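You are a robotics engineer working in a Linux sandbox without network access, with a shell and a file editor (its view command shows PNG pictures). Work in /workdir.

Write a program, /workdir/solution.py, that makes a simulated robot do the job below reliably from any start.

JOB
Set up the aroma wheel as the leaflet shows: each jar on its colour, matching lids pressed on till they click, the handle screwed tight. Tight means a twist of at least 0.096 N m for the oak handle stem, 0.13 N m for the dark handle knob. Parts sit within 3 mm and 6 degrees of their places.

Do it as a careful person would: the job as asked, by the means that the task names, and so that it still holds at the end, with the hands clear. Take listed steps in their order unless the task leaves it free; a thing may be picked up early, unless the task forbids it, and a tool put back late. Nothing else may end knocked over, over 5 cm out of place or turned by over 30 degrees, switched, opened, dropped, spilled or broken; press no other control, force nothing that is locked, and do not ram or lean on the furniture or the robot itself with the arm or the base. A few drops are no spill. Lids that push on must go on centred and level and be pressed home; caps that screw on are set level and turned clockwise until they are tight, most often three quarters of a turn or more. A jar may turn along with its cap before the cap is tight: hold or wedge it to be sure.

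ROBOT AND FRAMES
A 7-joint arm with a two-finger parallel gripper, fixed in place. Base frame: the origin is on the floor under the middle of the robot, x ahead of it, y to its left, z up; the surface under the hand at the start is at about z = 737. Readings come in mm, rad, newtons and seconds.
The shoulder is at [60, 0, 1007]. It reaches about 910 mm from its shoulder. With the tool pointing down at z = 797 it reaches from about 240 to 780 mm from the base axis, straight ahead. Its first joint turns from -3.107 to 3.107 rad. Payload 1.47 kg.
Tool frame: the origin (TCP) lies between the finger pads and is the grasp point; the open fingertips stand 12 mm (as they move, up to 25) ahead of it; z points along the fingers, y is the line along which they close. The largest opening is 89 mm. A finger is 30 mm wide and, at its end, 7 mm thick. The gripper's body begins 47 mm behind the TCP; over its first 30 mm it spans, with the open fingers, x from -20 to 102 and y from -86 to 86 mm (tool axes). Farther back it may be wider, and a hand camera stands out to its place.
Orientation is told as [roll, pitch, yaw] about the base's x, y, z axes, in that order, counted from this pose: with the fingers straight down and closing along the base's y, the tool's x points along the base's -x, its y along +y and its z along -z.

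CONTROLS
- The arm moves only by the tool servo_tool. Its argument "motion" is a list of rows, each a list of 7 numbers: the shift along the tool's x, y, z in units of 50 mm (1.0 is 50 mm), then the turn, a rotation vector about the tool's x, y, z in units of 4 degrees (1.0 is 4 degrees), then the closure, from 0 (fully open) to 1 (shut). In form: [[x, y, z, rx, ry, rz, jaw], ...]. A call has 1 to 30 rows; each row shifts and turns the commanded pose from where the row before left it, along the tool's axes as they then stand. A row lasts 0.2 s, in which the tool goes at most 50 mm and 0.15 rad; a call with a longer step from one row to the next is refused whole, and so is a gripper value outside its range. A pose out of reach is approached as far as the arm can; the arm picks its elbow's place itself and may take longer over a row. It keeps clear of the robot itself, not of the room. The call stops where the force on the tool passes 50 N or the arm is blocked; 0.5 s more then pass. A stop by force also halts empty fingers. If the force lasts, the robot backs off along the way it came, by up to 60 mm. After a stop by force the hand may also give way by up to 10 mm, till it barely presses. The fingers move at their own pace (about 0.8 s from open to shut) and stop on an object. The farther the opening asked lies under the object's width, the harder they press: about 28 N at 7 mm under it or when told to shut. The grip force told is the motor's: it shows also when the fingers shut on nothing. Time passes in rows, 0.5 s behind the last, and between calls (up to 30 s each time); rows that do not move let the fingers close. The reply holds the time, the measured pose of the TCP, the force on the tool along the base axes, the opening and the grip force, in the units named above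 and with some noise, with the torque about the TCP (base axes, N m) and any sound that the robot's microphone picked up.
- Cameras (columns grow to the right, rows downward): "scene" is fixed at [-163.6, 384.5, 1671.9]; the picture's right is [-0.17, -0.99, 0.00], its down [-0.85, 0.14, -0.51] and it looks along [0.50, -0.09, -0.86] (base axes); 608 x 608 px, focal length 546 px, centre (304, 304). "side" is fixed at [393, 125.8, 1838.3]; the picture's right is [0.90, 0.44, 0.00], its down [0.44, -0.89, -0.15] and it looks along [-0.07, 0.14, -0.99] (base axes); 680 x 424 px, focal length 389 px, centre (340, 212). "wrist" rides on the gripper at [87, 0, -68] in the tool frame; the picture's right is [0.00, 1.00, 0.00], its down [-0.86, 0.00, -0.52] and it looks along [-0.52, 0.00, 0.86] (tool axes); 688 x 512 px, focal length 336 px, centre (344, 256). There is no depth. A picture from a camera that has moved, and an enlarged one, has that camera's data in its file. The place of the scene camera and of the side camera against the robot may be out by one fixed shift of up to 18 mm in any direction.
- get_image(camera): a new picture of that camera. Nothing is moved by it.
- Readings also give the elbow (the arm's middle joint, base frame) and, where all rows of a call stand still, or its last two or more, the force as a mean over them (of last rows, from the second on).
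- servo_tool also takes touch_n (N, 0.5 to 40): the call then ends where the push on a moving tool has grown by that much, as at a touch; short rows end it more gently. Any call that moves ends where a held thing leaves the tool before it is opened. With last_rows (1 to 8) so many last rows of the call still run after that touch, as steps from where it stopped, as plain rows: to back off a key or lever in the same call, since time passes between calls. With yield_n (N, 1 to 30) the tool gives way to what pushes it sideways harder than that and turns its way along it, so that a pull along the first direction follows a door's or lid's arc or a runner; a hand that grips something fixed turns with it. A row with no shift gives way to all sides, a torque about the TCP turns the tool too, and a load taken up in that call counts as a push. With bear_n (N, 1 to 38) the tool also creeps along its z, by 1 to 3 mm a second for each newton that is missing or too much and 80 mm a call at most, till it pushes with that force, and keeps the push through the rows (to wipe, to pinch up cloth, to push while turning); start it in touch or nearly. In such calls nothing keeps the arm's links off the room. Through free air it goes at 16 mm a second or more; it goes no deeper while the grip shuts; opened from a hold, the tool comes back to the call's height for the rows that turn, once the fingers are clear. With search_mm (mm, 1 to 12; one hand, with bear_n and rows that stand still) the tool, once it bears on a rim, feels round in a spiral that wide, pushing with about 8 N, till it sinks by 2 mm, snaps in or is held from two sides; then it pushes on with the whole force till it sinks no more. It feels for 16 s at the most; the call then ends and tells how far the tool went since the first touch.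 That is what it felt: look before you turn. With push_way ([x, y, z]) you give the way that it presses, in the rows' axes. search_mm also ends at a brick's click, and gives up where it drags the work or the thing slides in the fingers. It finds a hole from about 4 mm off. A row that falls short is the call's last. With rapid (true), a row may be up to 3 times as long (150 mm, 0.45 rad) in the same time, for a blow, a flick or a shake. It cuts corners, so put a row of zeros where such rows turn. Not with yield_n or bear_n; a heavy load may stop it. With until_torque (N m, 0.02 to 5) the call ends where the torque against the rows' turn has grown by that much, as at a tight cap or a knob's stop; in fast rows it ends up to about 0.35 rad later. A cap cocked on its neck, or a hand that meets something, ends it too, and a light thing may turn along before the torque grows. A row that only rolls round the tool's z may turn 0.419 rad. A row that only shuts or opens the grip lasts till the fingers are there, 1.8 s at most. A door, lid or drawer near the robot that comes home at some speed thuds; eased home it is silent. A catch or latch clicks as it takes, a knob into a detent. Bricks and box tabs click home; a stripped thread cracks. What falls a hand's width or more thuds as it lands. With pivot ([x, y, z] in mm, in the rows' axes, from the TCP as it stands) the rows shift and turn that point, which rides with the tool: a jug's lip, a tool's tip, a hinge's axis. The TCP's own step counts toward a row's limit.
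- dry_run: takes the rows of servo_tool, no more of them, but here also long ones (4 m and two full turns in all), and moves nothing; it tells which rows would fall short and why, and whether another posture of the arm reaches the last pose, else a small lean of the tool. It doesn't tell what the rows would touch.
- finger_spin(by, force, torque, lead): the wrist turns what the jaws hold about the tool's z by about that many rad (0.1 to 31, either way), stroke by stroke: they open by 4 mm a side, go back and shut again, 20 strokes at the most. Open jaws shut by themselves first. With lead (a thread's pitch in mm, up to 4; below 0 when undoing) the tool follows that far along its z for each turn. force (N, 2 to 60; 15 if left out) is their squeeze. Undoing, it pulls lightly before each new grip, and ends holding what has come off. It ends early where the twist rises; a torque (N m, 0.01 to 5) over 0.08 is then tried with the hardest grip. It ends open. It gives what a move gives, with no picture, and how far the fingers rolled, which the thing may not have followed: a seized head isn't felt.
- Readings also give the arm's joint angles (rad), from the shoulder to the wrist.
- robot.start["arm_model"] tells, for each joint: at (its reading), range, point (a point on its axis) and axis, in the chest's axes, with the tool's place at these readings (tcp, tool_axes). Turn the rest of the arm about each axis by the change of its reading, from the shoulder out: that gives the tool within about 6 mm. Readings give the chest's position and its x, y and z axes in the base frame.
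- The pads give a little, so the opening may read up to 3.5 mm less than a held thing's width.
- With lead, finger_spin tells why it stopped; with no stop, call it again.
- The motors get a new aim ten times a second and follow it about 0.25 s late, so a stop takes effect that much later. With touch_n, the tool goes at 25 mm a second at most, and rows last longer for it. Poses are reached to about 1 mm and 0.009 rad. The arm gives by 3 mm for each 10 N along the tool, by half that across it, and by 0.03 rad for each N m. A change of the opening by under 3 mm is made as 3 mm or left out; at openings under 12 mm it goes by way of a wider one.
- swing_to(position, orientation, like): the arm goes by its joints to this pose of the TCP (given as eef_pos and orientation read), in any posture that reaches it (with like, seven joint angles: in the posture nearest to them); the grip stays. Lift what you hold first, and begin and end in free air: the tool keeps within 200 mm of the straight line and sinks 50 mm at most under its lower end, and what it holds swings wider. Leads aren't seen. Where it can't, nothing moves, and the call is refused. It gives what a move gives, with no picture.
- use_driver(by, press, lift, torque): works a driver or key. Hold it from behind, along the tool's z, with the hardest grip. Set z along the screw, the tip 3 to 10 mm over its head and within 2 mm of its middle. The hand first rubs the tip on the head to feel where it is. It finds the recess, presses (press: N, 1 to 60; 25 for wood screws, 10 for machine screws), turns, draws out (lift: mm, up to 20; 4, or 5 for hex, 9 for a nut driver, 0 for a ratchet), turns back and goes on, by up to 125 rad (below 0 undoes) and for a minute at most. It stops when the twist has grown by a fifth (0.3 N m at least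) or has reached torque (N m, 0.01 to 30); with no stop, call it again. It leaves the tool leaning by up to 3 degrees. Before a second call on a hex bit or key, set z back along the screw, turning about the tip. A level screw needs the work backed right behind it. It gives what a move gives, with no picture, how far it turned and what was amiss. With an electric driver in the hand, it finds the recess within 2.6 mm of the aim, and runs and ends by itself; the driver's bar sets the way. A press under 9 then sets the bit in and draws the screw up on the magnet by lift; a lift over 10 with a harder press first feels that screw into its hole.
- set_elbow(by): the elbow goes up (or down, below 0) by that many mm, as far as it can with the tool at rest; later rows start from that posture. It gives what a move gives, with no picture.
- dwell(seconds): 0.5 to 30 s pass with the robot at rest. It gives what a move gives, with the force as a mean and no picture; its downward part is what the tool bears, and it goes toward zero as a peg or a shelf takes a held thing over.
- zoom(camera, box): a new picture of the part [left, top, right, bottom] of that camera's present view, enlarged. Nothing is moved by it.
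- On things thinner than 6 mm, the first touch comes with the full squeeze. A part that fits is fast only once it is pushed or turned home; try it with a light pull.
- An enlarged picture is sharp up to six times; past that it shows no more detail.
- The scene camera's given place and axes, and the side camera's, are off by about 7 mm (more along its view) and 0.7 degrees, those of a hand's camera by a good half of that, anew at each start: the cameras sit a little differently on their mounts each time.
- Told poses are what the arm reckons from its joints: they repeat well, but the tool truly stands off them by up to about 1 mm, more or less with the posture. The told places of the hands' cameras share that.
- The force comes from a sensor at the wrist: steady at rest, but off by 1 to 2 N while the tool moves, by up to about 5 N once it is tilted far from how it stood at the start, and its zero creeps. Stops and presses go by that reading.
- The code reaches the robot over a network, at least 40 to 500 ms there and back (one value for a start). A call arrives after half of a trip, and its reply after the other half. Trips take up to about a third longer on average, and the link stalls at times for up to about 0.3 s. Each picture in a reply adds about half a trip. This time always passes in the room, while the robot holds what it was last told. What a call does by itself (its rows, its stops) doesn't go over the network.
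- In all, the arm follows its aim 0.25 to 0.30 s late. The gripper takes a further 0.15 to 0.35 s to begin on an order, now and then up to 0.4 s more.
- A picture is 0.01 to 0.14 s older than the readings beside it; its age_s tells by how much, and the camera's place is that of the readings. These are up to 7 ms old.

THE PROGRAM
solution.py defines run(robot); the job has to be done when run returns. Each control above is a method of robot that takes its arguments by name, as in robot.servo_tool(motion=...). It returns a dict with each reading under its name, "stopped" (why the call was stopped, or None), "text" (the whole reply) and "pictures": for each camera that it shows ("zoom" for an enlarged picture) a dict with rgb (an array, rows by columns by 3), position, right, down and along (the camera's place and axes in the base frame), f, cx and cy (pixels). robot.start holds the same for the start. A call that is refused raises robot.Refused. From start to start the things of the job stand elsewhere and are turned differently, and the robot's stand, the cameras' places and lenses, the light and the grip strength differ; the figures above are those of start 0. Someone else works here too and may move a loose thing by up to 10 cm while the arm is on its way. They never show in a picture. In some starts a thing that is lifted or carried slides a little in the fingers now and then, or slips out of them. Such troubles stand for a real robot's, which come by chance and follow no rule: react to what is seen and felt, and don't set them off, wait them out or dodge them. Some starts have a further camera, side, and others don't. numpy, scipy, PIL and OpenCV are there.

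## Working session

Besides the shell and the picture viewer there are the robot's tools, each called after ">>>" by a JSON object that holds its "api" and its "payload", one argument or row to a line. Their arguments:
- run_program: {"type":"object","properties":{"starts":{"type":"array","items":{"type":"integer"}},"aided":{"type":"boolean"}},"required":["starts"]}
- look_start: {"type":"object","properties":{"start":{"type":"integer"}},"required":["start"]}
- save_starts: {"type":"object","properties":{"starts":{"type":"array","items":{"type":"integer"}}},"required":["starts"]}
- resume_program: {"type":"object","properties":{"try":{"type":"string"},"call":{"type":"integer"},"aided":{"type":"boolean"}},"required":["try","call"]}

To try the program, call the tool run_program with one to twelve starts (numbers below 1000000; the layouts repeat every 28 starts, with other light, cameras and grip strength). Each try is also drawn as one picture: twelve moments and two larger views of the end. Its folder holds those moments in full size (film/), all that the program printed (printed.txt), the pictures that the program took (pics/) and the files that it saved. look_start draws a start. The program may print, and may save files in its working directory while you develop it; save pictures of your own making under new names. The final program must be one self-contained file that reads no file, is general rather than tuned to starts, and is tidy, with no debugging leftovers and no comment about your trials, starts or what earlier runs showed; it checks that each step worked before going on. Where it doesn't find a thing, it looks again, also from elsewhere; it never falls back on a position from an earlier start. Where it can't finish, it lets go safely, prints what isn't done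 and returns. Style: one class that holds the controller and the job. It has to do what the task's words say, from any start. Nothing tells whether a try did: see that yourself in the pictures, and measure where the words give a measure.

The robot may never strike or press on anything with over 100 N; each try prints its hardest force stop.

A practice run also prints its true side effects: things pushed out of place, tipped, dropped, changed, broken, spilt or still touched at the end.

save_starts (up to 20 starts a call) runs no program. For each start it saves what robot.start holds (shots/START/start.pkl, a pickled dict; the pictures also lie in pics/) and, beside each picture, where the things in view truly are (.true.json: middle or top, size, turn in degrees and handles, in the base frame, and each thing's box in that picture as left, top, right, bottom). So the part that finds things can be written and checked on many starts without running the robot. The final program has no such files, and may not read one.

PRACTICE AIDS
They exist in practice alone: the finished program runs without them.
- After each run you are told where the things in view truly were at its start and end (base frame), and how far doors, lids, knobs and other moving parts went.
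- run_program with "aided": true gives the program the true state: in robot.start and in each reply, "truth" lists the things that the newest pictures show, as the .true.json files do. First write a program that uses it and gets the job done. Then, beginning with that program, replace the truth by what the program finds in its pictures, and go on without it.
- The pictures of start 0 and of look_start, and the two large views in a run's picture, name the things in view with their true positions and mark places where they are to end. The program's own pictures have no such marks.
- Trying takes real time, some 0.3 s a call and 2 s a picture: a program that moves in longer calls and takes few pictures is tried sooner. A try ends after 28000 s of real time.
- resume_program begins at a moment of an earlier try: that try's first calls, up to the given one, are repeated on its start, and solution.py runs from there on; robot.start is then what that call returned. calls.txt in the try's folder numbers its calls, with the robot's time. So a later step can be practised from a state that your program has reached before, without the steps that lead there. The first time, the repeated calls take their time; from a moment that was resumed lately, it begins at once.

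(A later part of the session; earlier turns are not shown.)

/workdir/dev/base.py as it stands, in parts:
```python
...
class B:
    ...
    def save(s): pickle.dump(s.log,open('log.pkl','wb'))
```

>>> {"api": "run_program", "payload": {
  "starts": [135,136,137,138,139,140,143,147,150,153,157,160],
  "aided": false
}}

```text
start 135: the program ran to its end; ended at 1096 s after 545 calls; force stops 0; side effects: none; picture: runs/024_start135/film.png
truly, at the start (base frame, mm): aroma wheel middle [497.0, 340.0, 752.0], turned -42.0 degrees; lemon aroma jar middle [353.0, 547.0, 759.0], turned 85.0 degrees; apple aroma jar middle [381.0, 463.0, 759.0], turned 168.0 degrees; peach aroma jar middle [420.0, 519.0, 759.0], turned 124.0 degrees; rose aroma jar middle [429.0, 151.0, 759.0], turned 167.0 degrees; cherry aroma jar middle [275.0, 517.0, 759.0], turned 30.0 degrees; plum aroma jar middle [207.0, 479.0, 759.0], turned 42.0 degrees; violet aroma jar middle [378.0, 223.0, 759.0], turned 21.0 degrees; vanilla aroma jar middle [228.0, 396.0, 759.0], turned -35.0 degrees; brass collar middle [676.0, 134.0, 738.0], turned 42.0 degrees; yellow jar lid middle [617.0, 186.0, 742.0], turned 142.0 degrees; green jar lid middle [694.0, 262.0, 742.0], turned -125.0 degrees; orange jar lid middle [767.0, 272.0, 742.0], turned 141.0 degrees; pink jar lid middle [643.0, 16.0, 742.0], turned -7.0 degrees; red jar lid middle [566.0, 149.0, 742.0], turned 38.0 degrees; purple jar lid middle [847.0, 236.0, 742.0], turned 10.0 degrees
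truly, at the end (base frame, mm): aroma wheel middle [497.0, 340.0, 752.0], turned -42.0 degrees; lemon aroma jar middle [472.0, 272.0, 778.0], turned -64.0 degrees; apple aroma jar middle [528.0, 275.0, 778.0], turned 48.0 degrees; peach aroma jar middle [565.0, 316.0, 778.0], turned 49.0 degrees; rose aroma jar middle [561.0, 371.0, 778.0], turned 170.0 degrees; cherry aroma jar middle [521.0, 408.0, 778.0], turned 33.0 degrees; plum aroma jar middle [466.0, 405.0, 778.0], turned 84.0 degrees; violet aroma jar middle [429.0, 365.0, 778.0], turned 146.0 degrees; vanilla aroma jar middle [431.0, 309.0, 778.0], turned 93.0 degrees; brass collar middle [497.0, 341.0, 836.0], turned 64.0 degrees; yellow jar lid middle [472.0, 272.0, 803.0], turned 13.0 degrees; green jar lid middle [528.0, 275.0, 803.0], turned 147.0 degrees; orange jar lid middle [565.0, 316.0, 803.0], turned 101.0 degrees; pink jar lid middle [561.0, 371.0, 803.0], turned 16.0 degrees; red jar lid middle [521.0, 408.0, 803.0], turned 93.0 degrees; purple jar lid middle [466.0, 405.0, 803.0], turned 91.0 degrees
The aroma wheel is set up.

start 136: the program ran to its end; ended at 1034 s after 483 calls; force stops 0; side effects: none; picture: runs/024_start136/film.png
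truly, at the start (base frame, mm): aroma wheel middle [419.0, 224.0, 749.0], turned -45.0 degrees; lemon aroma jar middle [491.0, 391.0, 756.0], turned -79.0 degrees; apple aroma jar middle [368.0, 494.0, 756.0], turned -78.0 degrees; peach aroma jar middle [218.0, 634.0, 756.0], turned -95.0 degrees; rose aroma jar middle [238.0, 396.0, 756.0], turned 123.0 degrees; cherry aroma jar middle [449.0, 448.0, 756.0], turned -169.0 degrees; plum aroma jar middle [585.0, 335.0, 756.0], turned -25.0 degrees; violet aroma jar middle [238.0, 311.0, 756.0], turned 80.0 degrees; vanilla aroma jar middle [153.0, 402.0, 756.0], turned -66.0 degrees; brass collar middle [811.0, 212.0, 735.0], turned 0.0 degrees; yellow jar lid middle [701.0, -160.0, 739.0], turned 119.0 degrees; green jar lid middle [459.0, 13.0, 739.0], turned -65.0 degrees; orange jar lid middle [613.0, 189.0, 739.0], turned 147.0 degrees; pink jar lid middle [634.0, 65.0, 739.0], turned 48.0 degrees; red jar lid middle [707.0, 36.0, 739.0], turned 98.0 degrees; purple jar lid middle [657.0, 134.0, 739.0], turned 134.0 degrees
truly, at the end (base frame, mm): aroma wheel middle [419.0, 224.0, 749.0], turned -45.0 degrees; lemon aroma jar middle [392.0, 157.0, 775.0], turned 126.0 degrees; apple aroma jar middle [447.0, 157.0, 775.0], turned 156.0 degrees; peach aroma jar middle [486.0, 196.0, 775.0], turned 166.0 degrees; rose aroma jar middle [486.0, 251.0, 775.0], turned 79.0 degrees; cherry aroma jar middle [447.0, 290.0, 775.0], turned -150.0 degrees; plum aroma jar middle [393.0, 290.0, 775.0], turned 53.0 degrees; violet aroma jar middle [354.0, 252.0, 775.0], turned 177.0 degrees; vanilla aroma jar middle [353.0, 196.0, 775.0], turned 46.0 degrees; brass collar middle [418.0, 224.0, 833.0], turned -10.0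 degrees; yellow jar lid middle [392.0, 157.0, 800.0], turned 20.0 degrees; green jar lid middle [447.0, 157.0, 800.0], turned -134.0 degrees; orange jar lid middle [486.0, 196.0, 800.0], turned 105.0 degrees; pink jar lid middle [486.0, 251.0, 800.0], turned 61.0 degrees; red jar lid middle [447.0, 290.0, 800.0], turned 163.0 degrees; purple jar lid middle [393.0, 290.0, 800.0], turned -127.0 degrees
The aroma wheel is set up.

start 137: the program ran to its end; ended at 1048 s after 509 calls; force stops 0; side effects: none; picture: runs/024_start137/film.png
truly, at the start (base frame, mm): aroma wheel middle [464.0, 92.0, 753.0], turned -91.0 degrees; lemon aroma jar middle [555.0, 308.0, 759.0], turned -178.0 degrees; apple aroma jar middle [545.0, 409.0, 759.0], turned -127.0 degrees; peach aroma jar middle [716.0, 335.0, 759.0], turned 87.0 degrees; rose aroma jar middle [351.0, 300.0, 759.0], turned 166.0 degrees; cherry aroma jar middle [671.0, 278.0, 759.0], turned 139.0 degrees; plum aroma jar middle [355.0, 417.0, 759.0], turned 31.0 degrees; violet aroma jar middle [431.0, 410.0, 759.0], turned 39.0 degrees; vanilla aroma jar middle [638.0, 172.0, 759.0], turned 163.0 degrees; brass collar middle [468.0, -334.0, 739.0], turned -84.0 degrees; yellow jar lid middle [366.0, -239.0, 742.0], turned -150.0 degrees; green jar lid middle [608.0, -148.0, 742.0], turned 107.0 degrees; orange jar lid middle [565.0, -298.0, 742.0], turned 39.0 degrees; pink jar lid middle [502.0, -70.0, 742.0], turned 71.0 degrees; red jar lid middle [392.0, -309.0, 742.0], turned -176.0 degrees; purple jar lid middle [304.0, 9.0, 742.0], turned -19.0 degrees
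truly, at the end (base frame, mm): aroma wheel middle [464.0, 92.0, 753.0], turned -91.0 degrees; lemon aroma jar middle [397.0, 66.0, 778.0], turned 8.0 degrees; apple aroma jar middle [435.0, 26.0, 778.0], turned 80.0 degrees; peach aroma jar middle [491.0, 25.0, 778.0], turned -8.0 degrees; rose aroma jar middle [529.0, 63.0, 778.0], turned 70.0 degrees; cherry aroma jar middle [530.0, 118.0, 778.0], turned 136.0 degrees; plum aroma jar middle [493.0, 158.0, 778.0], turned 43.0 degrees; violet aroma jar middle [438.0, 159.0, 778.0], turned 102.0 degrees; vanilla aroma jar middle [397.0, 120.0, 778.0], turned -92.0 degrees; brass collar middle [464.0, 92.0, 837.0], turned -35.0 degrees; yellow jar lid middle [397.0, 66.0, 803.0], turned 105.0 degrees; green jar lid middle [435.0, 26.0, 803.0], turned 9.0 degrees; orange jar lid middle [491.0, 25.0, 803.0], turned 2.0 degrees; pink jar lid middle [529.0, 63.0, 803.0], turned 64.0 degrees; red jar lid middle [530.0, 118.0, 803.0], turned -112.0 degrees; purple jar lid middle [493.0, 158.0, 803.0], turned -75.0 degrees
The aroma wheel is set up.

start 138: the program ran to its end; ended at 1283 s after 550 calls; force stops 0; side effects: none; picture: runs/024_start138/film.png
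truly, at the start (base frame, mm): aroma wheel middle [436.0, 342.0, 748.0], turned -43.0 degrees; lemon aroma jar middle [397.0, 575.0, 755.0], turned 17.0 degrees; apple aroma jar middle [120.0, 611.0, 755.0], turned 101.0 degrees; peach aroma jar middle [92.0, 512.0, 755.0], turned 146.0 degrees; rose aroma jar middle [205.0, 507.0, 755.0], turned 17.0 degrees; cherry aroma jar middle [177.0, 652.0, 755.0], turned -124.0 degrees; plum aroma jar middle [307.0, 444.0, 755.0], turned 30.0 degrees; violet aroma jar middle [301.0, 514.0, 755.0], turned -128.0 degrees; vanilla aroma jar middle [214.0, 309.0, 755.0], turned 152.0 degrees; brass collar middle [403.0, 125.0, 734.0], turned -2.0 degrees; yellow jar lid middle [733.0, -23.0, 738.0], turned 158.0 degrees; green jar lid middle [551.0, 173.0, 738.0], turned -62.0 degrees; orange jar lid middle [293.0, 229.0, 738.0], turned 129.0 degrees; pink jar lid middle [668.0, 232.0, 738.0], turned -163.0 degrees; red jar lid middle [557.0, 449.0, 738.0], turned -134.0 degrees; purple jar lid middle [675.0, 79.0, 738.0], turned 150.0 degrees
truly, at the end (base frame, mm): aroma wheel middle [435.0, 342.0, 748.0], turned -43.0 degrees; lemon aroma jar middle [411.0, 275.0, 774.0], turned -154.0 degrees; apple aroma jar middle [465.0, 277.0, 774.0], turned -52.0 degrees; peach aroma jar middle [503.0, 317.0, 774.0], turned 38.0 degrees; rose aroma jar middle [501.0, 372.0, 774.0], turned -33.0 degrees; cherry aroma jar middle [460.0, 410.0, 774.0], turned -134.0 degrees; plum aroma jar middle [406.0, 408.0, 774.0], turned 78.0 degrees; violet aroma jar middle [369.0, 368.0, 774.0], turned -128.0 degrees; vanilla aroma jar middle [369.0, 312.0, 774.0], turned -72.0 degrees; brass collar middle [436.0, 343.0, 833.0], turned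 15.0 degrees; yellow jar lid middle [411.0, 275.0, 799.0], turned 49.0 degrees; green jar lid middle [465.0, 277.0, 799.0], turned -147.0 degrees; orange jar lid middle [503.0, 317.0, 799.0], turned 63.0 degrees; pink jar lid middle [501.0, 372.0, 799.0], turned -160.0 degrees; red jar lid middle [460.0, 410.0, 799.0], turned -150.0 degrees; purple jar lid middle [406.0, 408.0, 799.0], turned -103.0 degrees
Trying again: stopped in row 6: the held thing left the tool; the commanded pose is now the measured one
The aroma wheel is set up.

start 139: the program ran to its end; ended at 1266 s after 601 calls; force stops 0; side effects: none; picture: runs/024_start139/film.png
truly, at the start (base frame, mm): aroma wheel middle [473.0, 420.0, 765.0], turned -137.0 degrees; lemon aroma jar middle [143.0, 554.0, 772.0], turned 166.0 degrees; apple aroma jar middle [146.0, 671.0, 772.0], turned -41.0 degrees; peach aroma jar middle [188.0, 764.0, 772.0], turned -149.0 degrees; rose aroma jar middle [342.0, 650.0, 772.0], turned 14.0 degrees; cherry aroma jar middle [315.0, 550.0, 772.0], turned 60.0 degrees; plum aroma jar middle [342.0, 312.0, 772.0], turned -36.0 degrees; violet aroma jar middle [469.0, 643.0, 772.0], turned 38.0 degrees; vanilla aroma jar middle [351.0, 749.0, 772.0], turned -129.0 degrees; brass collar middle [673.0, 348.0, 751.0], turned -20.0 degrees; yellow jar lid middle [578.0, 106.0, 755.0], turned -135.0 degrees; green jar lid middle [625.0, 202.0, 755.0], turned 117.0 degrees; orange jar lid middle [664.0, 154.0, 755.0], turned -89.0 degrees; pink jar lid middle [730.0, 256.0, 755.0], turned -129.0 degrees; red jar lid middle [507.0, 154.0, 755.0], turned 134.0 degrees; purple jar lid middle [423.0, 202.0, 755.0], turned -21.0 degrees
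truly, at the end (base frame, mm): aroma wheel middle [473.0, 420.0, 765.0], turned -137.0 degrees; lemon aroma jar middle [407.0, 450.0, 791.0], turned -121.0 degrees; apple aroma jar middle [406.0, 395.0, 791.0], turned 77.0 degrees; peach aroma jar middle [443.0, 355.0, 791.0], turned 20.0 degrees; rose aroma jar middle [498.0, 353.0, 791.0], turned -120.0 degrees; cherry aroma jar middle [539.0, 391.0, 791.0], turned -29.0 degrees; plum aroma jar middle [539.0, 445.0, 791.0], turned -59.0 degrees; violet aroma jar middle [503.0, 486.0, 791.0], turned 47.0 degrees; vanilla aroma jar middle [447.0, 488.0, 791.0], turned -2.0 degrees; brass collar middle [473.0, 421.0, 850.0], turned -8.0 degrees; yellow jar lid middle [407.0, 450.0, 816.0], turned 9.0 degrees; green jar lid middle [406.0, 395.0, 816.0], turned -62.0 degrees; orange jar lid middle [443.0, 355.0, 816.0], turned 163.0 degrees; pink jar lid middle [498.0, 353.0, 816.0], turned 142.0 degrees; red jar lid middle [539.0, 391.0, 816.0], turned 91.0 degrees; purple jar lid middle [539.0, 445.0, 816.0], turned -30.0 degrees
Trying again: stopped in row 10: the held thing left the tool; the commanded pose is now the measured one
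The aroma wheel is set up.

start 140: the program ran to its end; ended at 1344 s after 570 calls; force stops 0; side effects: none; picture: runs/024_start140/film.png
truly, at the start (base frame, mm): aroma wheel middle [431.0, 365.0, 753.0], turned 135.0 degrees; lemon aroma jar middle [181.0, 499.0, 759.0], turned -86.0 degrees; apple aroma jar middle [224.0, 301.0, 759.0], turned 18.0 degrees; peach aroma jar middle [297.0, 646.0, 759.0], turned -41.0 degrees; rose aroma jar middle [247.0, 403.0, 759.0], turned -154.0 degrees; cherry aroma jar middle [373.0, 639.0, 759.0], turned -143.0 degrees; plum aroma jar middle [110.0, 470.0, 759.0], turned -163.0 degrees; violet aroma jar middle [229.0, 594.0, 759.0], turned -106.0 degrees; vanilla aroma jar middle [131.0, 403.0, 759.0], turned -17.0 degrees; brass collar middle [607.0, 64.0, 739.0], turned 146.0 degrees; yellow jar lid middle [555.0, 224.0, 742.0], turned 142.0 degrees; green jar lid middle [366.0, 181.0, 742.0], turned 69.0 degrees; orange jar lid middle [509.0, 85.0, 742.0], turned -52.0 degrees; pink jar lid middle [552.0, 128.0, 742.0], turned 112.0 degrees; red jar lid middle [693.0, 305.0, 742.0], turned 51.0 degrees; purple jar lid middle [764.0, 284.0, 742.0], turned 114.0 degrees
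truly, at the end (base frame, mm): aroma wheel middle [431.0, 365.0, 753.0], turned 135.0 degrees; lemon aroma jar middle [458.0, 431.0, 778.0], turned -95.0 degrees; apple aroma jar middle [404.0, 432.0, 778.0], turned 68.0 degrees; peach aroma jar middle [365.0, 394.0, 778.0], turned 45.0 degrees; rose aroma jar middle [364.0, 338.0, 778.0], turned -11.0 degrees; cherry aroma jar middle [402.0, 299.0, 778.0], turned 43.0 degrees; plum aroma jar middle [458.0, 299.0, 778.0], turned -37.0 degrees; violet aroma jar middle [497.0, 338.0, 778.0], turned 157.0 degrees; vanilla aroma jar middle [498.0, 393.0, 778.0], turned -75.0 degrees; brass collar middle [431.0, 366.0, 837.0], turned 172.0 degrees; yellow jar lid middle [458.0, 431.0, 803.0], turned -175.0 degrees; green jar lid middle [404.0, 432.0, 803.0], turned 153.0 degrees; orange jar lid middle [365.0, 394.0, 803.0], turned 85.0 degrees; pink jar lid middle [364.0, 338.0, 803.0], turned -57.0 degrees; red jar lid middle [402.0, 299.0, 803.0], turned -88.0 degrees; purple jar lid middle [458.0, 299.0, 803.0], turned 24.0 degrees
Trying again: stopped in row 4: the held thing left the tool; the commanded pose is now the measured one
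The aroma wheel is set up.

start 143: the program ran to its end; ended at 1541 s after 600 calls; force stops 0; side effects: none; picture: runs/024_start143/film.png
truly, at the start (base frame, mm): aroma wheel middle [377.0, 415.0, 751.0], turned -36.0 degrees; lemon aroma jar middle [206.0, 478.0, 758.0], turned 59.0 degrees; apple aroma jar middle [171.0, 569.0, 758.0], turned -91.0 degrees; peach aroma jar middle [43.0, 425.0, 758.0], turned 176.0 degrees; rose aroma jar middle [269.0, 281.0, 758.0], turned -66.0 degrees; cherry aroma jar middle [168.0, 355.0, 758.0], turned -22.0 degrees; plum aroma jar middle [265.0, 559.0, 758.0], turned -119.0 degrees; violet aroma jar middle [198.0, 671.0, 758.0], turned 80.0 degrees; vanilla aroma jar middle [60.0, 635.0, 758.0], turned 28.0 degrees; brass collar middle [527.0, 308.0, 737.0], turned -81.0 degrees; yellow jar lid middle [641.0, 151.0, 741.0], turned -60.0 degrees; green jar lid middle [770.0, 245.0, 741.0], turned 32.0 degrees; orange jar lid middle [467.0, 238.0, 741.0], turned 14.0 degrees; pink jar lid middle [631.0, 358.0, 741.0], turned -108.0 degrees; red jar lid middle [488.0, 124.0, 741.0], turned 115.0 degrees; purple jar lid middle [414.0, 193.0, 741.0], turned 18.0 degrees
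truly, at the end (base frame, mm): aroma wheel middle [377.0, 415.0, 751.0], turned -36.0 degrees; lemon aroma jar middle [359.0, 346.0, 777.0], turned -116.0 degrees; apple aroma jar middle [415.0, 354.0, 777.0], turned 132.0 degrees; peach aroma jar middle [447.0, 399.0, 777.0], turned 73.0 degrees; rose aroma jar middle [439.0, 453.0, 777.0], turned -87.0 degrees; cherry aroma jar middle [393.0, 485.0, 777.0], turned -19.0 degrees; plum aroma jar middle [340.0, 477.0, 777.0], turned -67.0 degrees; violet aroma jar middle [307.0, 433.0, 777.0], turned 169.0 degrees; vanilla aroma jar middle [315.0, 378.0, 777.0], turned 148.0 degrees; brass collar middle [378.0, 416.0, 836.0], turned -70.0 degrees; yellow jar lid middle [359.0, 346.0, 802.0], turned -179.0 degrees; green jar lid middle [415.0, 354.0, 802.0], turned -44.0 degrees; orange jar lid middle [447.0, 399.0, 802.0], turned -28.0 degrees; pink jar lid middle [439.0, 453.0, 802.0], turned -118.0 degrees; red jar lid middle [393.0, 485.0, 802.0], turned 178.0 degrees; purple jar lid middle [340.0, 477.0, 802.0], turned 116.0 degrees
Trying again: the oak stem has swung in the fingers
Trying again: the fingers missed the dark knob
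Trying again: stopped in row 5: the held thing left the tool; the commanded pose is now the measured one
The aroma wheel is set up.

start 147: the program ran to its end; ended at 1089 s after 475 calls; force stops 0; side effects: none; picture: runs/024_start147/film.png
truly, at the start (base frame, mm): aroma wheel middle [524.0, 86.0, 762.0], turned -84.0 degrees; lemon aroma jar middle [569.0, 247.0, 769.0], turned 24.0 degrees; apple aroma jar middle [605.0, 389.0, 769.0], turned -51.0 degrees; peach aroma jar middle [343.0, 68.0, 769.0], turned 170.0 degrees; rose aroma jar middle [386.0, 362.0, 769.0], turned -31.0 degrees; cherry aroma jar middle [391.0, 254.0, 769.0], turned -54.0 degrees; plum aroma jar middle [628.0, 307.0, 769.0], turned 46.0 degrees; violet aroma jar middle [538.0, 433.0, 769.0], turned 174.0 degrees; vanilla aroma jar middle [334.0, 422.0, 769.0], turned 151.0 degrees; brass collar middle [527.0, -186.0, 748.0], turned 31.0 degrees; yellow jar lid middle [453.0, -267.0, 752.0], turned 15.0 degrees; green jar lid middle [607.0, -145.0, 752.0], turned -116.0 degrees; orange jar lid middle [636.0, -325.0, 752.0], turned -34.0 degrees; pink jar lid middle [623.0, -241.0, 752.0], turned 126.0 degrees; red jar lid middle [369.0, -93.0, 752.0], turned -87.0 degrees; purple jar lid middle [412.0, -198.0, 752.0], turned 172.0 degrees
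truly, at the end (base frame, mm): aroma wheel middle [524.0, 86.0, 762.0], turned -84.0 degrees; lemon aroma jar middle [460.0, 52.0, 788.0], turned -148.0 degrees; apple aroma jar middle [503.0, 17.0, 788.0], turned 171.0 degrees; peach aroma jar middle [558.0, 22.0, 788.0], turned 94.0 degrees; rose aroma jar middle [593.0, 65.0, 788.0], turned -97.0 degrees; cherry aroma jar middle [588.0, 120.0, 788.0], turned -67.0 degrees; plum aroma jar middle [545.0, 154.0, 788.0], turned 90.0 degrees; violet aroma jar middle [490.0, 149.0, 788.0], turned -110.0 degrees; vanilla aroma jar middle [456.0, 107.0, 788.0], turned -103.0 degrees; brass collar middle [525.0, 86.0, 846.0], turned 62.0 degrees; yellow jar lid middle [460.0, 52.0, 813.0], turned -97.0 degrees; green jar lid middle [503.0, 17.0, 813.0], turned 153.0 degrees; orange jar lid middle [558.0, 22.0, 813.0], turned -67.0 degrees; pink jar lid middle [593.0, 65.0, 813.0], turned 132.0 degrees; red jar lid middle [588.0, 120.0, 813.0], turned -46.0 degrees; purple jar lid middle [545.0, 154.0, 813.0], turned -86.0 degrees
The aroma wheel is set up.

start 150: the program ran to its end; ended at 1298 s after 589 calls; force stops 0; side effects: none; picture: runs/024_start150/film.png
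truly, at the start (base frame, mm): aroma wheel middle [610.0, 231.0, 762.0], turned -93.0 degrees; lemon aroma jar middle [634.0, 413.0, 769.0], turned -168.0 degrees; apple aroma jar middle [357.0, 395.0, 769.0], turned 75.0 degrees; peach aroma jar middle [516.0, 587.0, 769.0], turned 39.0 degrees; rose aroma jar middle [439.0, 347.0, 769.0], turned -60.0 degrees; cherry aroma jar middle [427.0, 527.0, 769.0], turned -31.0 degrees; plum aroma jar middle [681.0, 486.0, 769.0], turned 174.0 degrees; violet aroma jar middle [379.0, 160.0, 769.0], turned 63.0 degrees; vanilla aroma jar middle [386.0, 279.0, 769.0], turned -34.0 degrees; brass collar middle [755.0, -123.0, 748.0], turned 80.0 degrees; yellow jar lid middle [466.0, 44.0, 752.0], turned 83.0 degrees; green jar lid middle [583.0, -47.0, 752.0], turned -125.0 degrees; orange jar lid middle [399.0, 59.0, 752.0], turned -180.0 degrees; pink jar lid middle [747.0, 65.0, 752.0], turned -164.0 degrees; red jar lid middle [546.0, -114.0, 752.0], turned -108.0 degrees; purple jar lid middle [646.0, 63.0, 752.0], turned 109.0 degrees
truly, at the end (base frame, mm): aroma wheel middle [610.0, 231.0, 762.0], turned -93.0 degrees; lemon aroma jar middle [541.0, 207.0, 788.0], turned -27.0 degrees; apple aroma jar middle [578.0, 166.0, 788.0], turned -91.0 degrees; peach aroma jar middle [634.0, 163.0, 788.0], turned 148.0 degrees; rose aroma jar middle [674.0, 200.0, 788.0], turned -129.0 degrees; cherry aroma jar middle [677.0, 255.0, 788.0], turned -67.0 degrees; plum aroma jar middle [642.0, 296.0, 788.0], turned -160.0 degrees; violet aroma jar middle [587.0, 299.0, 788.0], turned 145.0 degrees; vanilla aroma jar middle [545.0, 263.0, 788.0], turned 81.0 degrees; brass collar middle [611.0, 231.0, 846.0], turned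 110.0 degrees; yellow jar lid middle [541.0, 207.0, 813.0], turned -105.0 degrees; green jar lid middle [578.0, 166.0, 813.0], turned 126.0 degrees; orange jar lid middle [634.0, 163.0, 813.0], turned 100.0 degrees; pink jar lid middle [674.0, 200.0, 813.0], turned 111.0 degrees; red jar lid middle [677.0, 255.0, 813.0], turned -77.0 degrees; purple jar lid middle [642.0, 296.0, 813.0], turned 149.0 degrees
Trying again: the fingers missed the dark knob
Trying again: stopped in row 9: the held thing left the tool; the commanded pose is now the measured one
The aroma wheel is set up.

start 153: the program ran to its end; ended at 1397 s after 539 calls; force stops 0; side effects: none; picture: runs/024_start153/film.png
truly, at the start (base frame, mm): aroma wheel middle [419.0, 391.0, 759.0], turned -42.0 degrees; lemon aroma jar middle [338.0, 544.0, 765.0], turned -157.0 degrees; apple aroma jar middle [237.0, 684.0, 765.0], turned -157.0 degrees; peach aroma jar middle [145.0, 502.0, 765.0], turned -77.0 degrees; rose aroma jar middle [316.0, 699.0, 765.0], turned -145.0 degrees; cherry aroma jar middle [253.0, 311.0, 765.0], turned -27.0 degrees; plum aroma jar middle [227.0, 457.0, 765.0], turned 173.0 degrees; violet aroma jar middle [111.0, 559.0, 765.0], turned 73.0 degrees; vanilla aroma jar middle [198.0, 635.0, 765.0], turned -102.0 degrees; brass collar middle [656.0, 248.0, 745.0], turned 91.0 degrees; yellow jar lid middle [626.0, -13.0, 748.0], turned 82.0 degrees; green jar lid middle [786.0, 253.0, 748.0], turned 46.0 degrees; orange jar lid middle [649.0, 133.0, 748.0], turned 110.0 degrees; pink jar lid middle [709.0, 298.0, 748.0], turned -72.0 degrees; red jar lid middle [516.0, 227.0, 748.0], turned 110.0 degrees; purple jar lid middle [455.0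, 178.0, 748.0], turned -95.0 degrees
truly, at the end (base frame, mm): aroma wheel middle [419.0, 391.0, 759.0], turned -42.0 degrees; lemon aroma jar middle [395.0, 323.0, 784.0], turned 31.0 degrees; apple aroma jar middle [451.0, 327.0, 784.0], turned 64.0 degrees; peach aroma jar middle [487.0, 368.0, 784.0], turned -176.0 degrees; rose aroma jar middle [483.0, 422.0, 784.0], turned 172.0 degrees; cherry aroma jar middle [443.0, 459.0, 784.0], turned -14.0 degrees; plum aroma jar middle [388.0, 456.0, 784.0], turned -142.0 degrees; violet aroma jar middle [351.0, 415.0, 784.0], turned 151.0 degrees; vanilla aroma jar middle [354.0, 360.0, 784.0], turned 27.0 degrees; brass collar middle [419.0, 392.0, 843.0], turned 110.0 degrees; yellow jar lid middle [395.0, 323.0, 809.0], turned -27.0 degrees; green jar lid middle [451.0, 327.0, 809.0], turned -39.0 degrees; orange jar lid middle [487.0, 368.0, 809.0], turned 79.0 degrees; pink jar lid middle [483.0, 422.0, 809.0], turned -72.0 degrees; red jar lid middle [443.0, 459.0, 809.0], turned 154.0 degrees; purple jar lid middle [388.0, 456.0, 809.0], turned -5.0 degrees
Trying again: the fingers missed the oak stem
The aroma wheel is set up.

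start 157: the program ran to its end; ended at 1154 s after 546 calls; force stops 0; side effects: none; picture: runs/024_start157/film.png
truly, at the start (base frame, mm): aroma wheel middle [466.0, 411.0, 765.0], turned -51.0 degrees; lemon aroma jar middle [311.0, 791.0, 772.0], turned 146.0 degrees; apple aroma jar middle [140.0, 699.0, 772.0], turned 170.0 degrees; peach aroma jar middle [335.0, 605.0, 772.0], turned 169.0 degrees; rose aroma jar middle [303.0, 499.0, 772.0], turned -94.0 degrees; cherry aroma jar middle [413.0, 667.0, 772.0], turned 169.0 degrees; plum aroma jar middle [243.0, 571.0, 772.0], turned 162.0 degrees; violet aroma jar middle [372.0, 540.0, 772.0], turned -4.0 degrees; vanilla aroma jar middle [220.0, 470.0, 772.0], turned 161.0 degrees; brass collar middle [758.0, 316.0, 751.0], turned 31.0 degrees; yellow jar lid middle [705.0, 415.0, 755.0], turned -169.0 degrees; green jar lid middle [461.0, 198.0, 755.0], turned 78.0 degrees; orange jar lid middle [698.0, -1.0, 755.0], turned 118.0 degrees; pink jar lid middle [663.0, 116.0, 755.0], turned 66.0 degrees; red jar lid middle [698.0, 293.0, 755.0], turned 150.0 degrees; purple jar lid middle [587.0, 278.0, 755.0], turned 12.0 degrees
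truly, at the end (base frame, mm): aroma wheel middle [466.0, 411.0, 765.0], turned -51.0 degrees; lemon aroma jar middle [431.0, 347.0, 791.0], turned -22.0 degrees; apple aroma jar middle [487.0, 342.0, 791.0], turned 15.0 degrees; peach aroma jar middle [530.0, 377.0, 791.0], turned 75.0 degrees; rose aroma jar middle [534.0, 432.0, 791.0], turned -142.0 degrees; cherry aroma jar middle [499.0, 474.0, 791.0], turned 170.0 degrees; plum aroma jar middle [445.0, 481.0, 791.0], turned -163.0 degrees; violet aroma jar middle [403.0, 446.0, 791.0], turned 114.0 degrees; vanilla aroma jar middle [396.0, 390.0, 791.0], turned -73.0 degrees; brass collar middle [466.0, 412.0, 849.0], turned 63.0 degrees; yellow jar lid middle [431.0, 347.0, 816.0], turned 48.0 degrees; green jar lid middle [487.0, 342.0, 816.0], turned -20.0 degrees; orange jar lid middle [530.0, 377.0, 816.0], turned 89.0 degrees; pink jar lid middle [534.0, 432.0, 816.0], turned 71.0 degrees; red jar lid middle [499.0, 474.0, 816.0], turned -174.0 degrees; purple jar lid middle [445.0, 481.0, 816.0], turned 91.0 degrees
The aroma wheel is set up.

start 160: the program ran to its end; ended at 1154 s after 504 calls; force stops 0; side effects: none; picture: runs/024_start160/film.png
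truly, at the start (base frame, mm): aroma wheel middle [418.0, 242.0, 762.0], turned 27.0 degrees; lemon aroma jar middle [465.0, 510.0, 769.0], turned 20.0 degrees; apple aroma jar middle [171.0, 417.0, 769.0], turned -45.0 degrees; peach aroma jar middle [253.0, 615.0, 769.0], turned 16.0 degrees; rose aroma jar middle [262.0, 393.0, 769.0], turned -128.0 degrees; cherry aroma jar middle [497.0, 619.0, 769.0], turned 91.0 degrees; plum aroma jar middle [372.0, 531.0, 769.0], turned -52.0 degrees; violet aroma jar middle [179.0, 351.0, 769.0], turned -122.0 degrees; vanilla aroma jar middle [305.0, 460.0, 769.0], turned -28.0 degrees; brass collar middle [868.0, 166.0, 748.0], turned 116.0 degrees; yellow jar lid middle [640.0, -75.0, 752.0], turned -135.0 degrees; green jar lid middle [485.0, 37.0, 752.0], turned 157.0 degrees; orange jar lid middle [655.0, 109.0, 752.0], turned 42.0 degrees; pink jar lid middle [711.0, 82.0, 752.0], turned 93.0 degrees; red jar lid middle [639.0, 321.0, 752.0], turned -113.0 degrees; purple jar lid middle [545.0, 65.0, 752.0], turned -51.0 degrees
truly, at the end (base frame, mm): aroma wheel middle [418.0, 243.0, 762.0], turned 27.0 degrees; lemon aroma jar middle [473.0, 196.0, 788.0], turned -73.0 degrees; apple aroma jar middle [489.0, 247.0, 788.0], turned -115.0 degrees; peach aroma jar middle [464.0, 296.0, 788.0], turned -8.0 degrees; rose aroma jar middle [414.0, 314.0, 788.0], turned -97.0 degrees; cherry aroma jar middle [364.0, 290.0, 788.0], turned -180.0 degrees; plum aroma jar middle [347.0, 238.0, 788.0], turned 73.0 degrees; violet aroma jar middle [371.0, 188.0, 788.0], turned 44.0 degrees; vanilla aroma jar middle [424.0, 171.0, 788.0], turned -176.0 degrees; brass collar middle [417.0, 243.0, 847.0], turned 166.0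 degrees; yellow jar lid middle [473.0, 196.0, 813.0], turned -168.0 degrees; green jar lid middle [489.0, 247.0, 813.0], turned 157.0 degrees; orange jar lid middle [464.0, 296.0, 813.0], turned 80.0 degrees; pink jar lid middle [414.0, 314.0, 813.0], turned 180.0 degrees; red jar lid middle [364.0, 290.0, 813.0], turned -3.0 degrees; purple jar lid middle [347.0, 238.0, 813.0], turned 125.0 degrees
The aroma wheel is set up.
```

```bash
cd /workdir && ls runs/024_start135 runs/024_start135/film && head -c 1500 runs/024_start135/calls.txt && echo && grep -n "finger_spin" runs/024_start135/calls.txt | cut -c1-400 && grep -n -i "click\|snap" runs/024_start135/calls.txt | cut -c1-300
```

```text
runs/024_start135:
calls.txt
film
film.png
pics
printed.txt
solution.py

runs/024_start135/film:
00_0s.png
01_28s.png
02_52s.png
03_107s.png
04_132s.png
05_212s.png
06_290s.png
07_433s.png
08_580s.png
09_721s.png
10_892s.png
11_1096s.png
1 4.2 s servo_tool
2 4.3 s get_image
3 6.6 s servo_tool
4 6.7 s get_image
5 9.9 s servo_tool
6 9.9 s get_image
7 12.9 s servo_tool
8 13.0 s get_image
9 15.8 s servo_tool
10 17.2 s swing_to
11 21.4 s servo_tool
12 21.5 s get_image
13 25.3 s servo_tool
14 25.4 s get_image
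15 28.0 s servo_tool
16 28.1 s get_image
17 30.7 s servo_tool
18 30.8 s get_image
19 33.4 s servo_tool
20 33.4 s get_image
21 36.0 s servo_tool
22 36.1 s get_image
23 37.7 s swing_to
24 40.1 s servo_tool
25 40.1 s get_image
26 43.1 s servo_tool
27 43.2 s get_image
28 46.2 s servo_tool
29 46.3 s get_image
30 51.5 s servo_tool
31 51.5 s get_image
32 53.8 s swing_to
33 57.2 s servo_tool
34 57.2 s get_image
35 90.8 s servo_tool
36 90.9 s get_image
37 91.0 s zoom
38 94.8 s servo_tool
39 94.9 s get_image
40 95.0 s zoom
41 97.8 s servo_tool
42 97.8 s get_image
43 97.9 s zoom
44 106.6 s servo_tool
45 106.6 s get_image
46 107.8 s servo_tool
47 110.8 s servo_tool
48 112.2 s servo_tool
49 112.2 s get_image
50 112.3 s zoom
51 118.6 s servo_tool
52 118.7 s get_image
53 118.8 s zoom
54 120.0 s servo_tool
55 123.2 s servo_tool
56 124.4 s servo_tool
57 125.6 s servo_tool
58 132.2 s servo_tool
59 134.2 s servo_tool
60 134.2 s get_image
61 134.3 s zoom
62 138.4 s servo_tool
63 138.4 s get_image
64 138.5 s zoom
65 141.3 s servo_tool
66 141.4 s get_image
67 141.5 s zoom
68 147.7 s servo_tool
69 147.8 s get_image
70 148.8 s servo_tool
71 151.4 s servo_tool
72 152.6 s servo_tool
73 152.7 s get_image
74 152.8 s zoom
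75 155.6 s servo
81:81 211.5 s finger_spin
82:82 260.6 s finger_spin
132:132 380.0 s finger_spin
133:133 433.2 s finger_spin
134:134 493.7 s finger_spin
```

View /workdir/runs/024_start143/film.png

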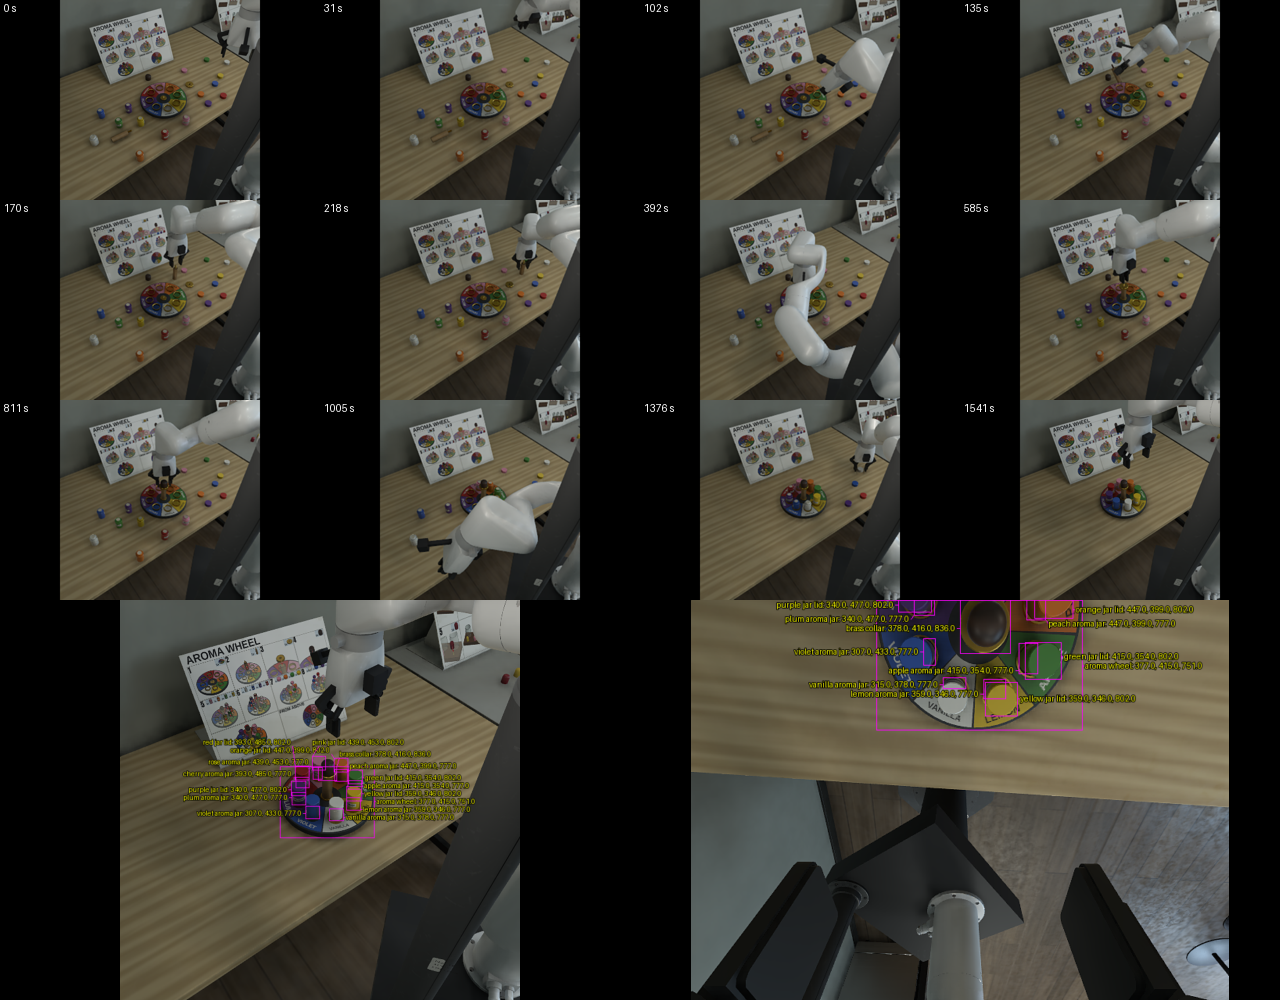

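```bash
cd /workdir && ls runs/024_start135/pics | tail -8 && python3 -c "
from PIL import Image
print(Image.open('runs/024_start135/film/11_1096s.png').size)" && ls runs/024_start135/pics | head -8 && cat runs/024_start135/printed.txt | head -20 | cut -c1-200
```

```text
568_zoom.json
568_zoom.png
570_wrist.json
570_wrist.png
571_zoom.json
571_zoom.png
578_wrist.json
578_wrist.png
(640, 400)
000_scene.json
000_scene.png
000_side.json
000_side.png
000_wrist.json
000_wrist.png
002_wrist.json
002_wrist.png
The aroma wheel is set up.
```

```bash
cd /workdir && cat > dev/endsheet.py <<'E'
import sys,glob,os
from PIL import Image,ImageDraw
runs=sorted(glob.glob(f'runs/{sys.argv[1]}_start*'),key=lambda r:int(r.split('start')[1]))
W,H=400,300
sheet=Image.new('RGB',(W*4,H*6))
for i,r in enumerate(runs):
    a=Image.open(sorted(glob.glob(r+'/pics/*_wrist.png'))[-1]).convert('RGB').crop((94,130,594,505)).resize((W,H),Image.LANCZOS)
    b=Image.open(r+'/film.png').convert('RGB').crop((691,600,1229,1000)).resize((W,H),Image.LANCZOS)
    x,y=(i%2)*2*W,(i//2)*H
    sheet.paste(a,(x,y)); sheet.paste(b,(x+W,y))
    ImageDraw.Draw(sheet).text((x+4,y+4),os.path.basename(r),fill='white')
sheet.save('/tmp/m.png')
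sheet=Image.new('RGB',(W*4,W*3))
import numpy as np
for i,r in enumerate(runs):
    im=Image.open(sorted(glob.glob(r+'/film/*.png'))[-1]).convert('RGB')
    hsv=np.asarray(im.convert('HSV')).astype(float)
    from scipy.ndimage import uniform_filter
    m=uniform_filter(((hsv[...,1]>150)&(hsv[...,2]>40)).astype(float),60)
    cy,cx=np.unravel_index(m.argmax(),m.shape)
    sheet.paste(im.crop((cx-75,cy-80,cx+75,cy+70)).resize((W,W),Image.LANCZOS),((i%4)*W,(i//4)*W))
    ImageDraw.Draw(sheet).text(((i%4)*W+4,(i//4)*W+4),os.path.basename(r),fill='white')
sheet.save('/tmp/m2.png')
E
rm -f /tmp/m.png /tmp/m2.png; python3 dev/endsheet.py 024; for r in runs/024_start*; do echo $r $(grep -c finger_spin $r/calls.txt); done
```

```text
runs/024_start135 5
runs/024_start136 5
runs/024_start137 5
runs/024_start138 5
runs/024_start139 5
runs/024_start140 5
runs/024_start143 11
runs/024_start147 5
runs/024_start150 5
runs/024_start153 5
runs/024_start157 5
runs/024_start160 5
```

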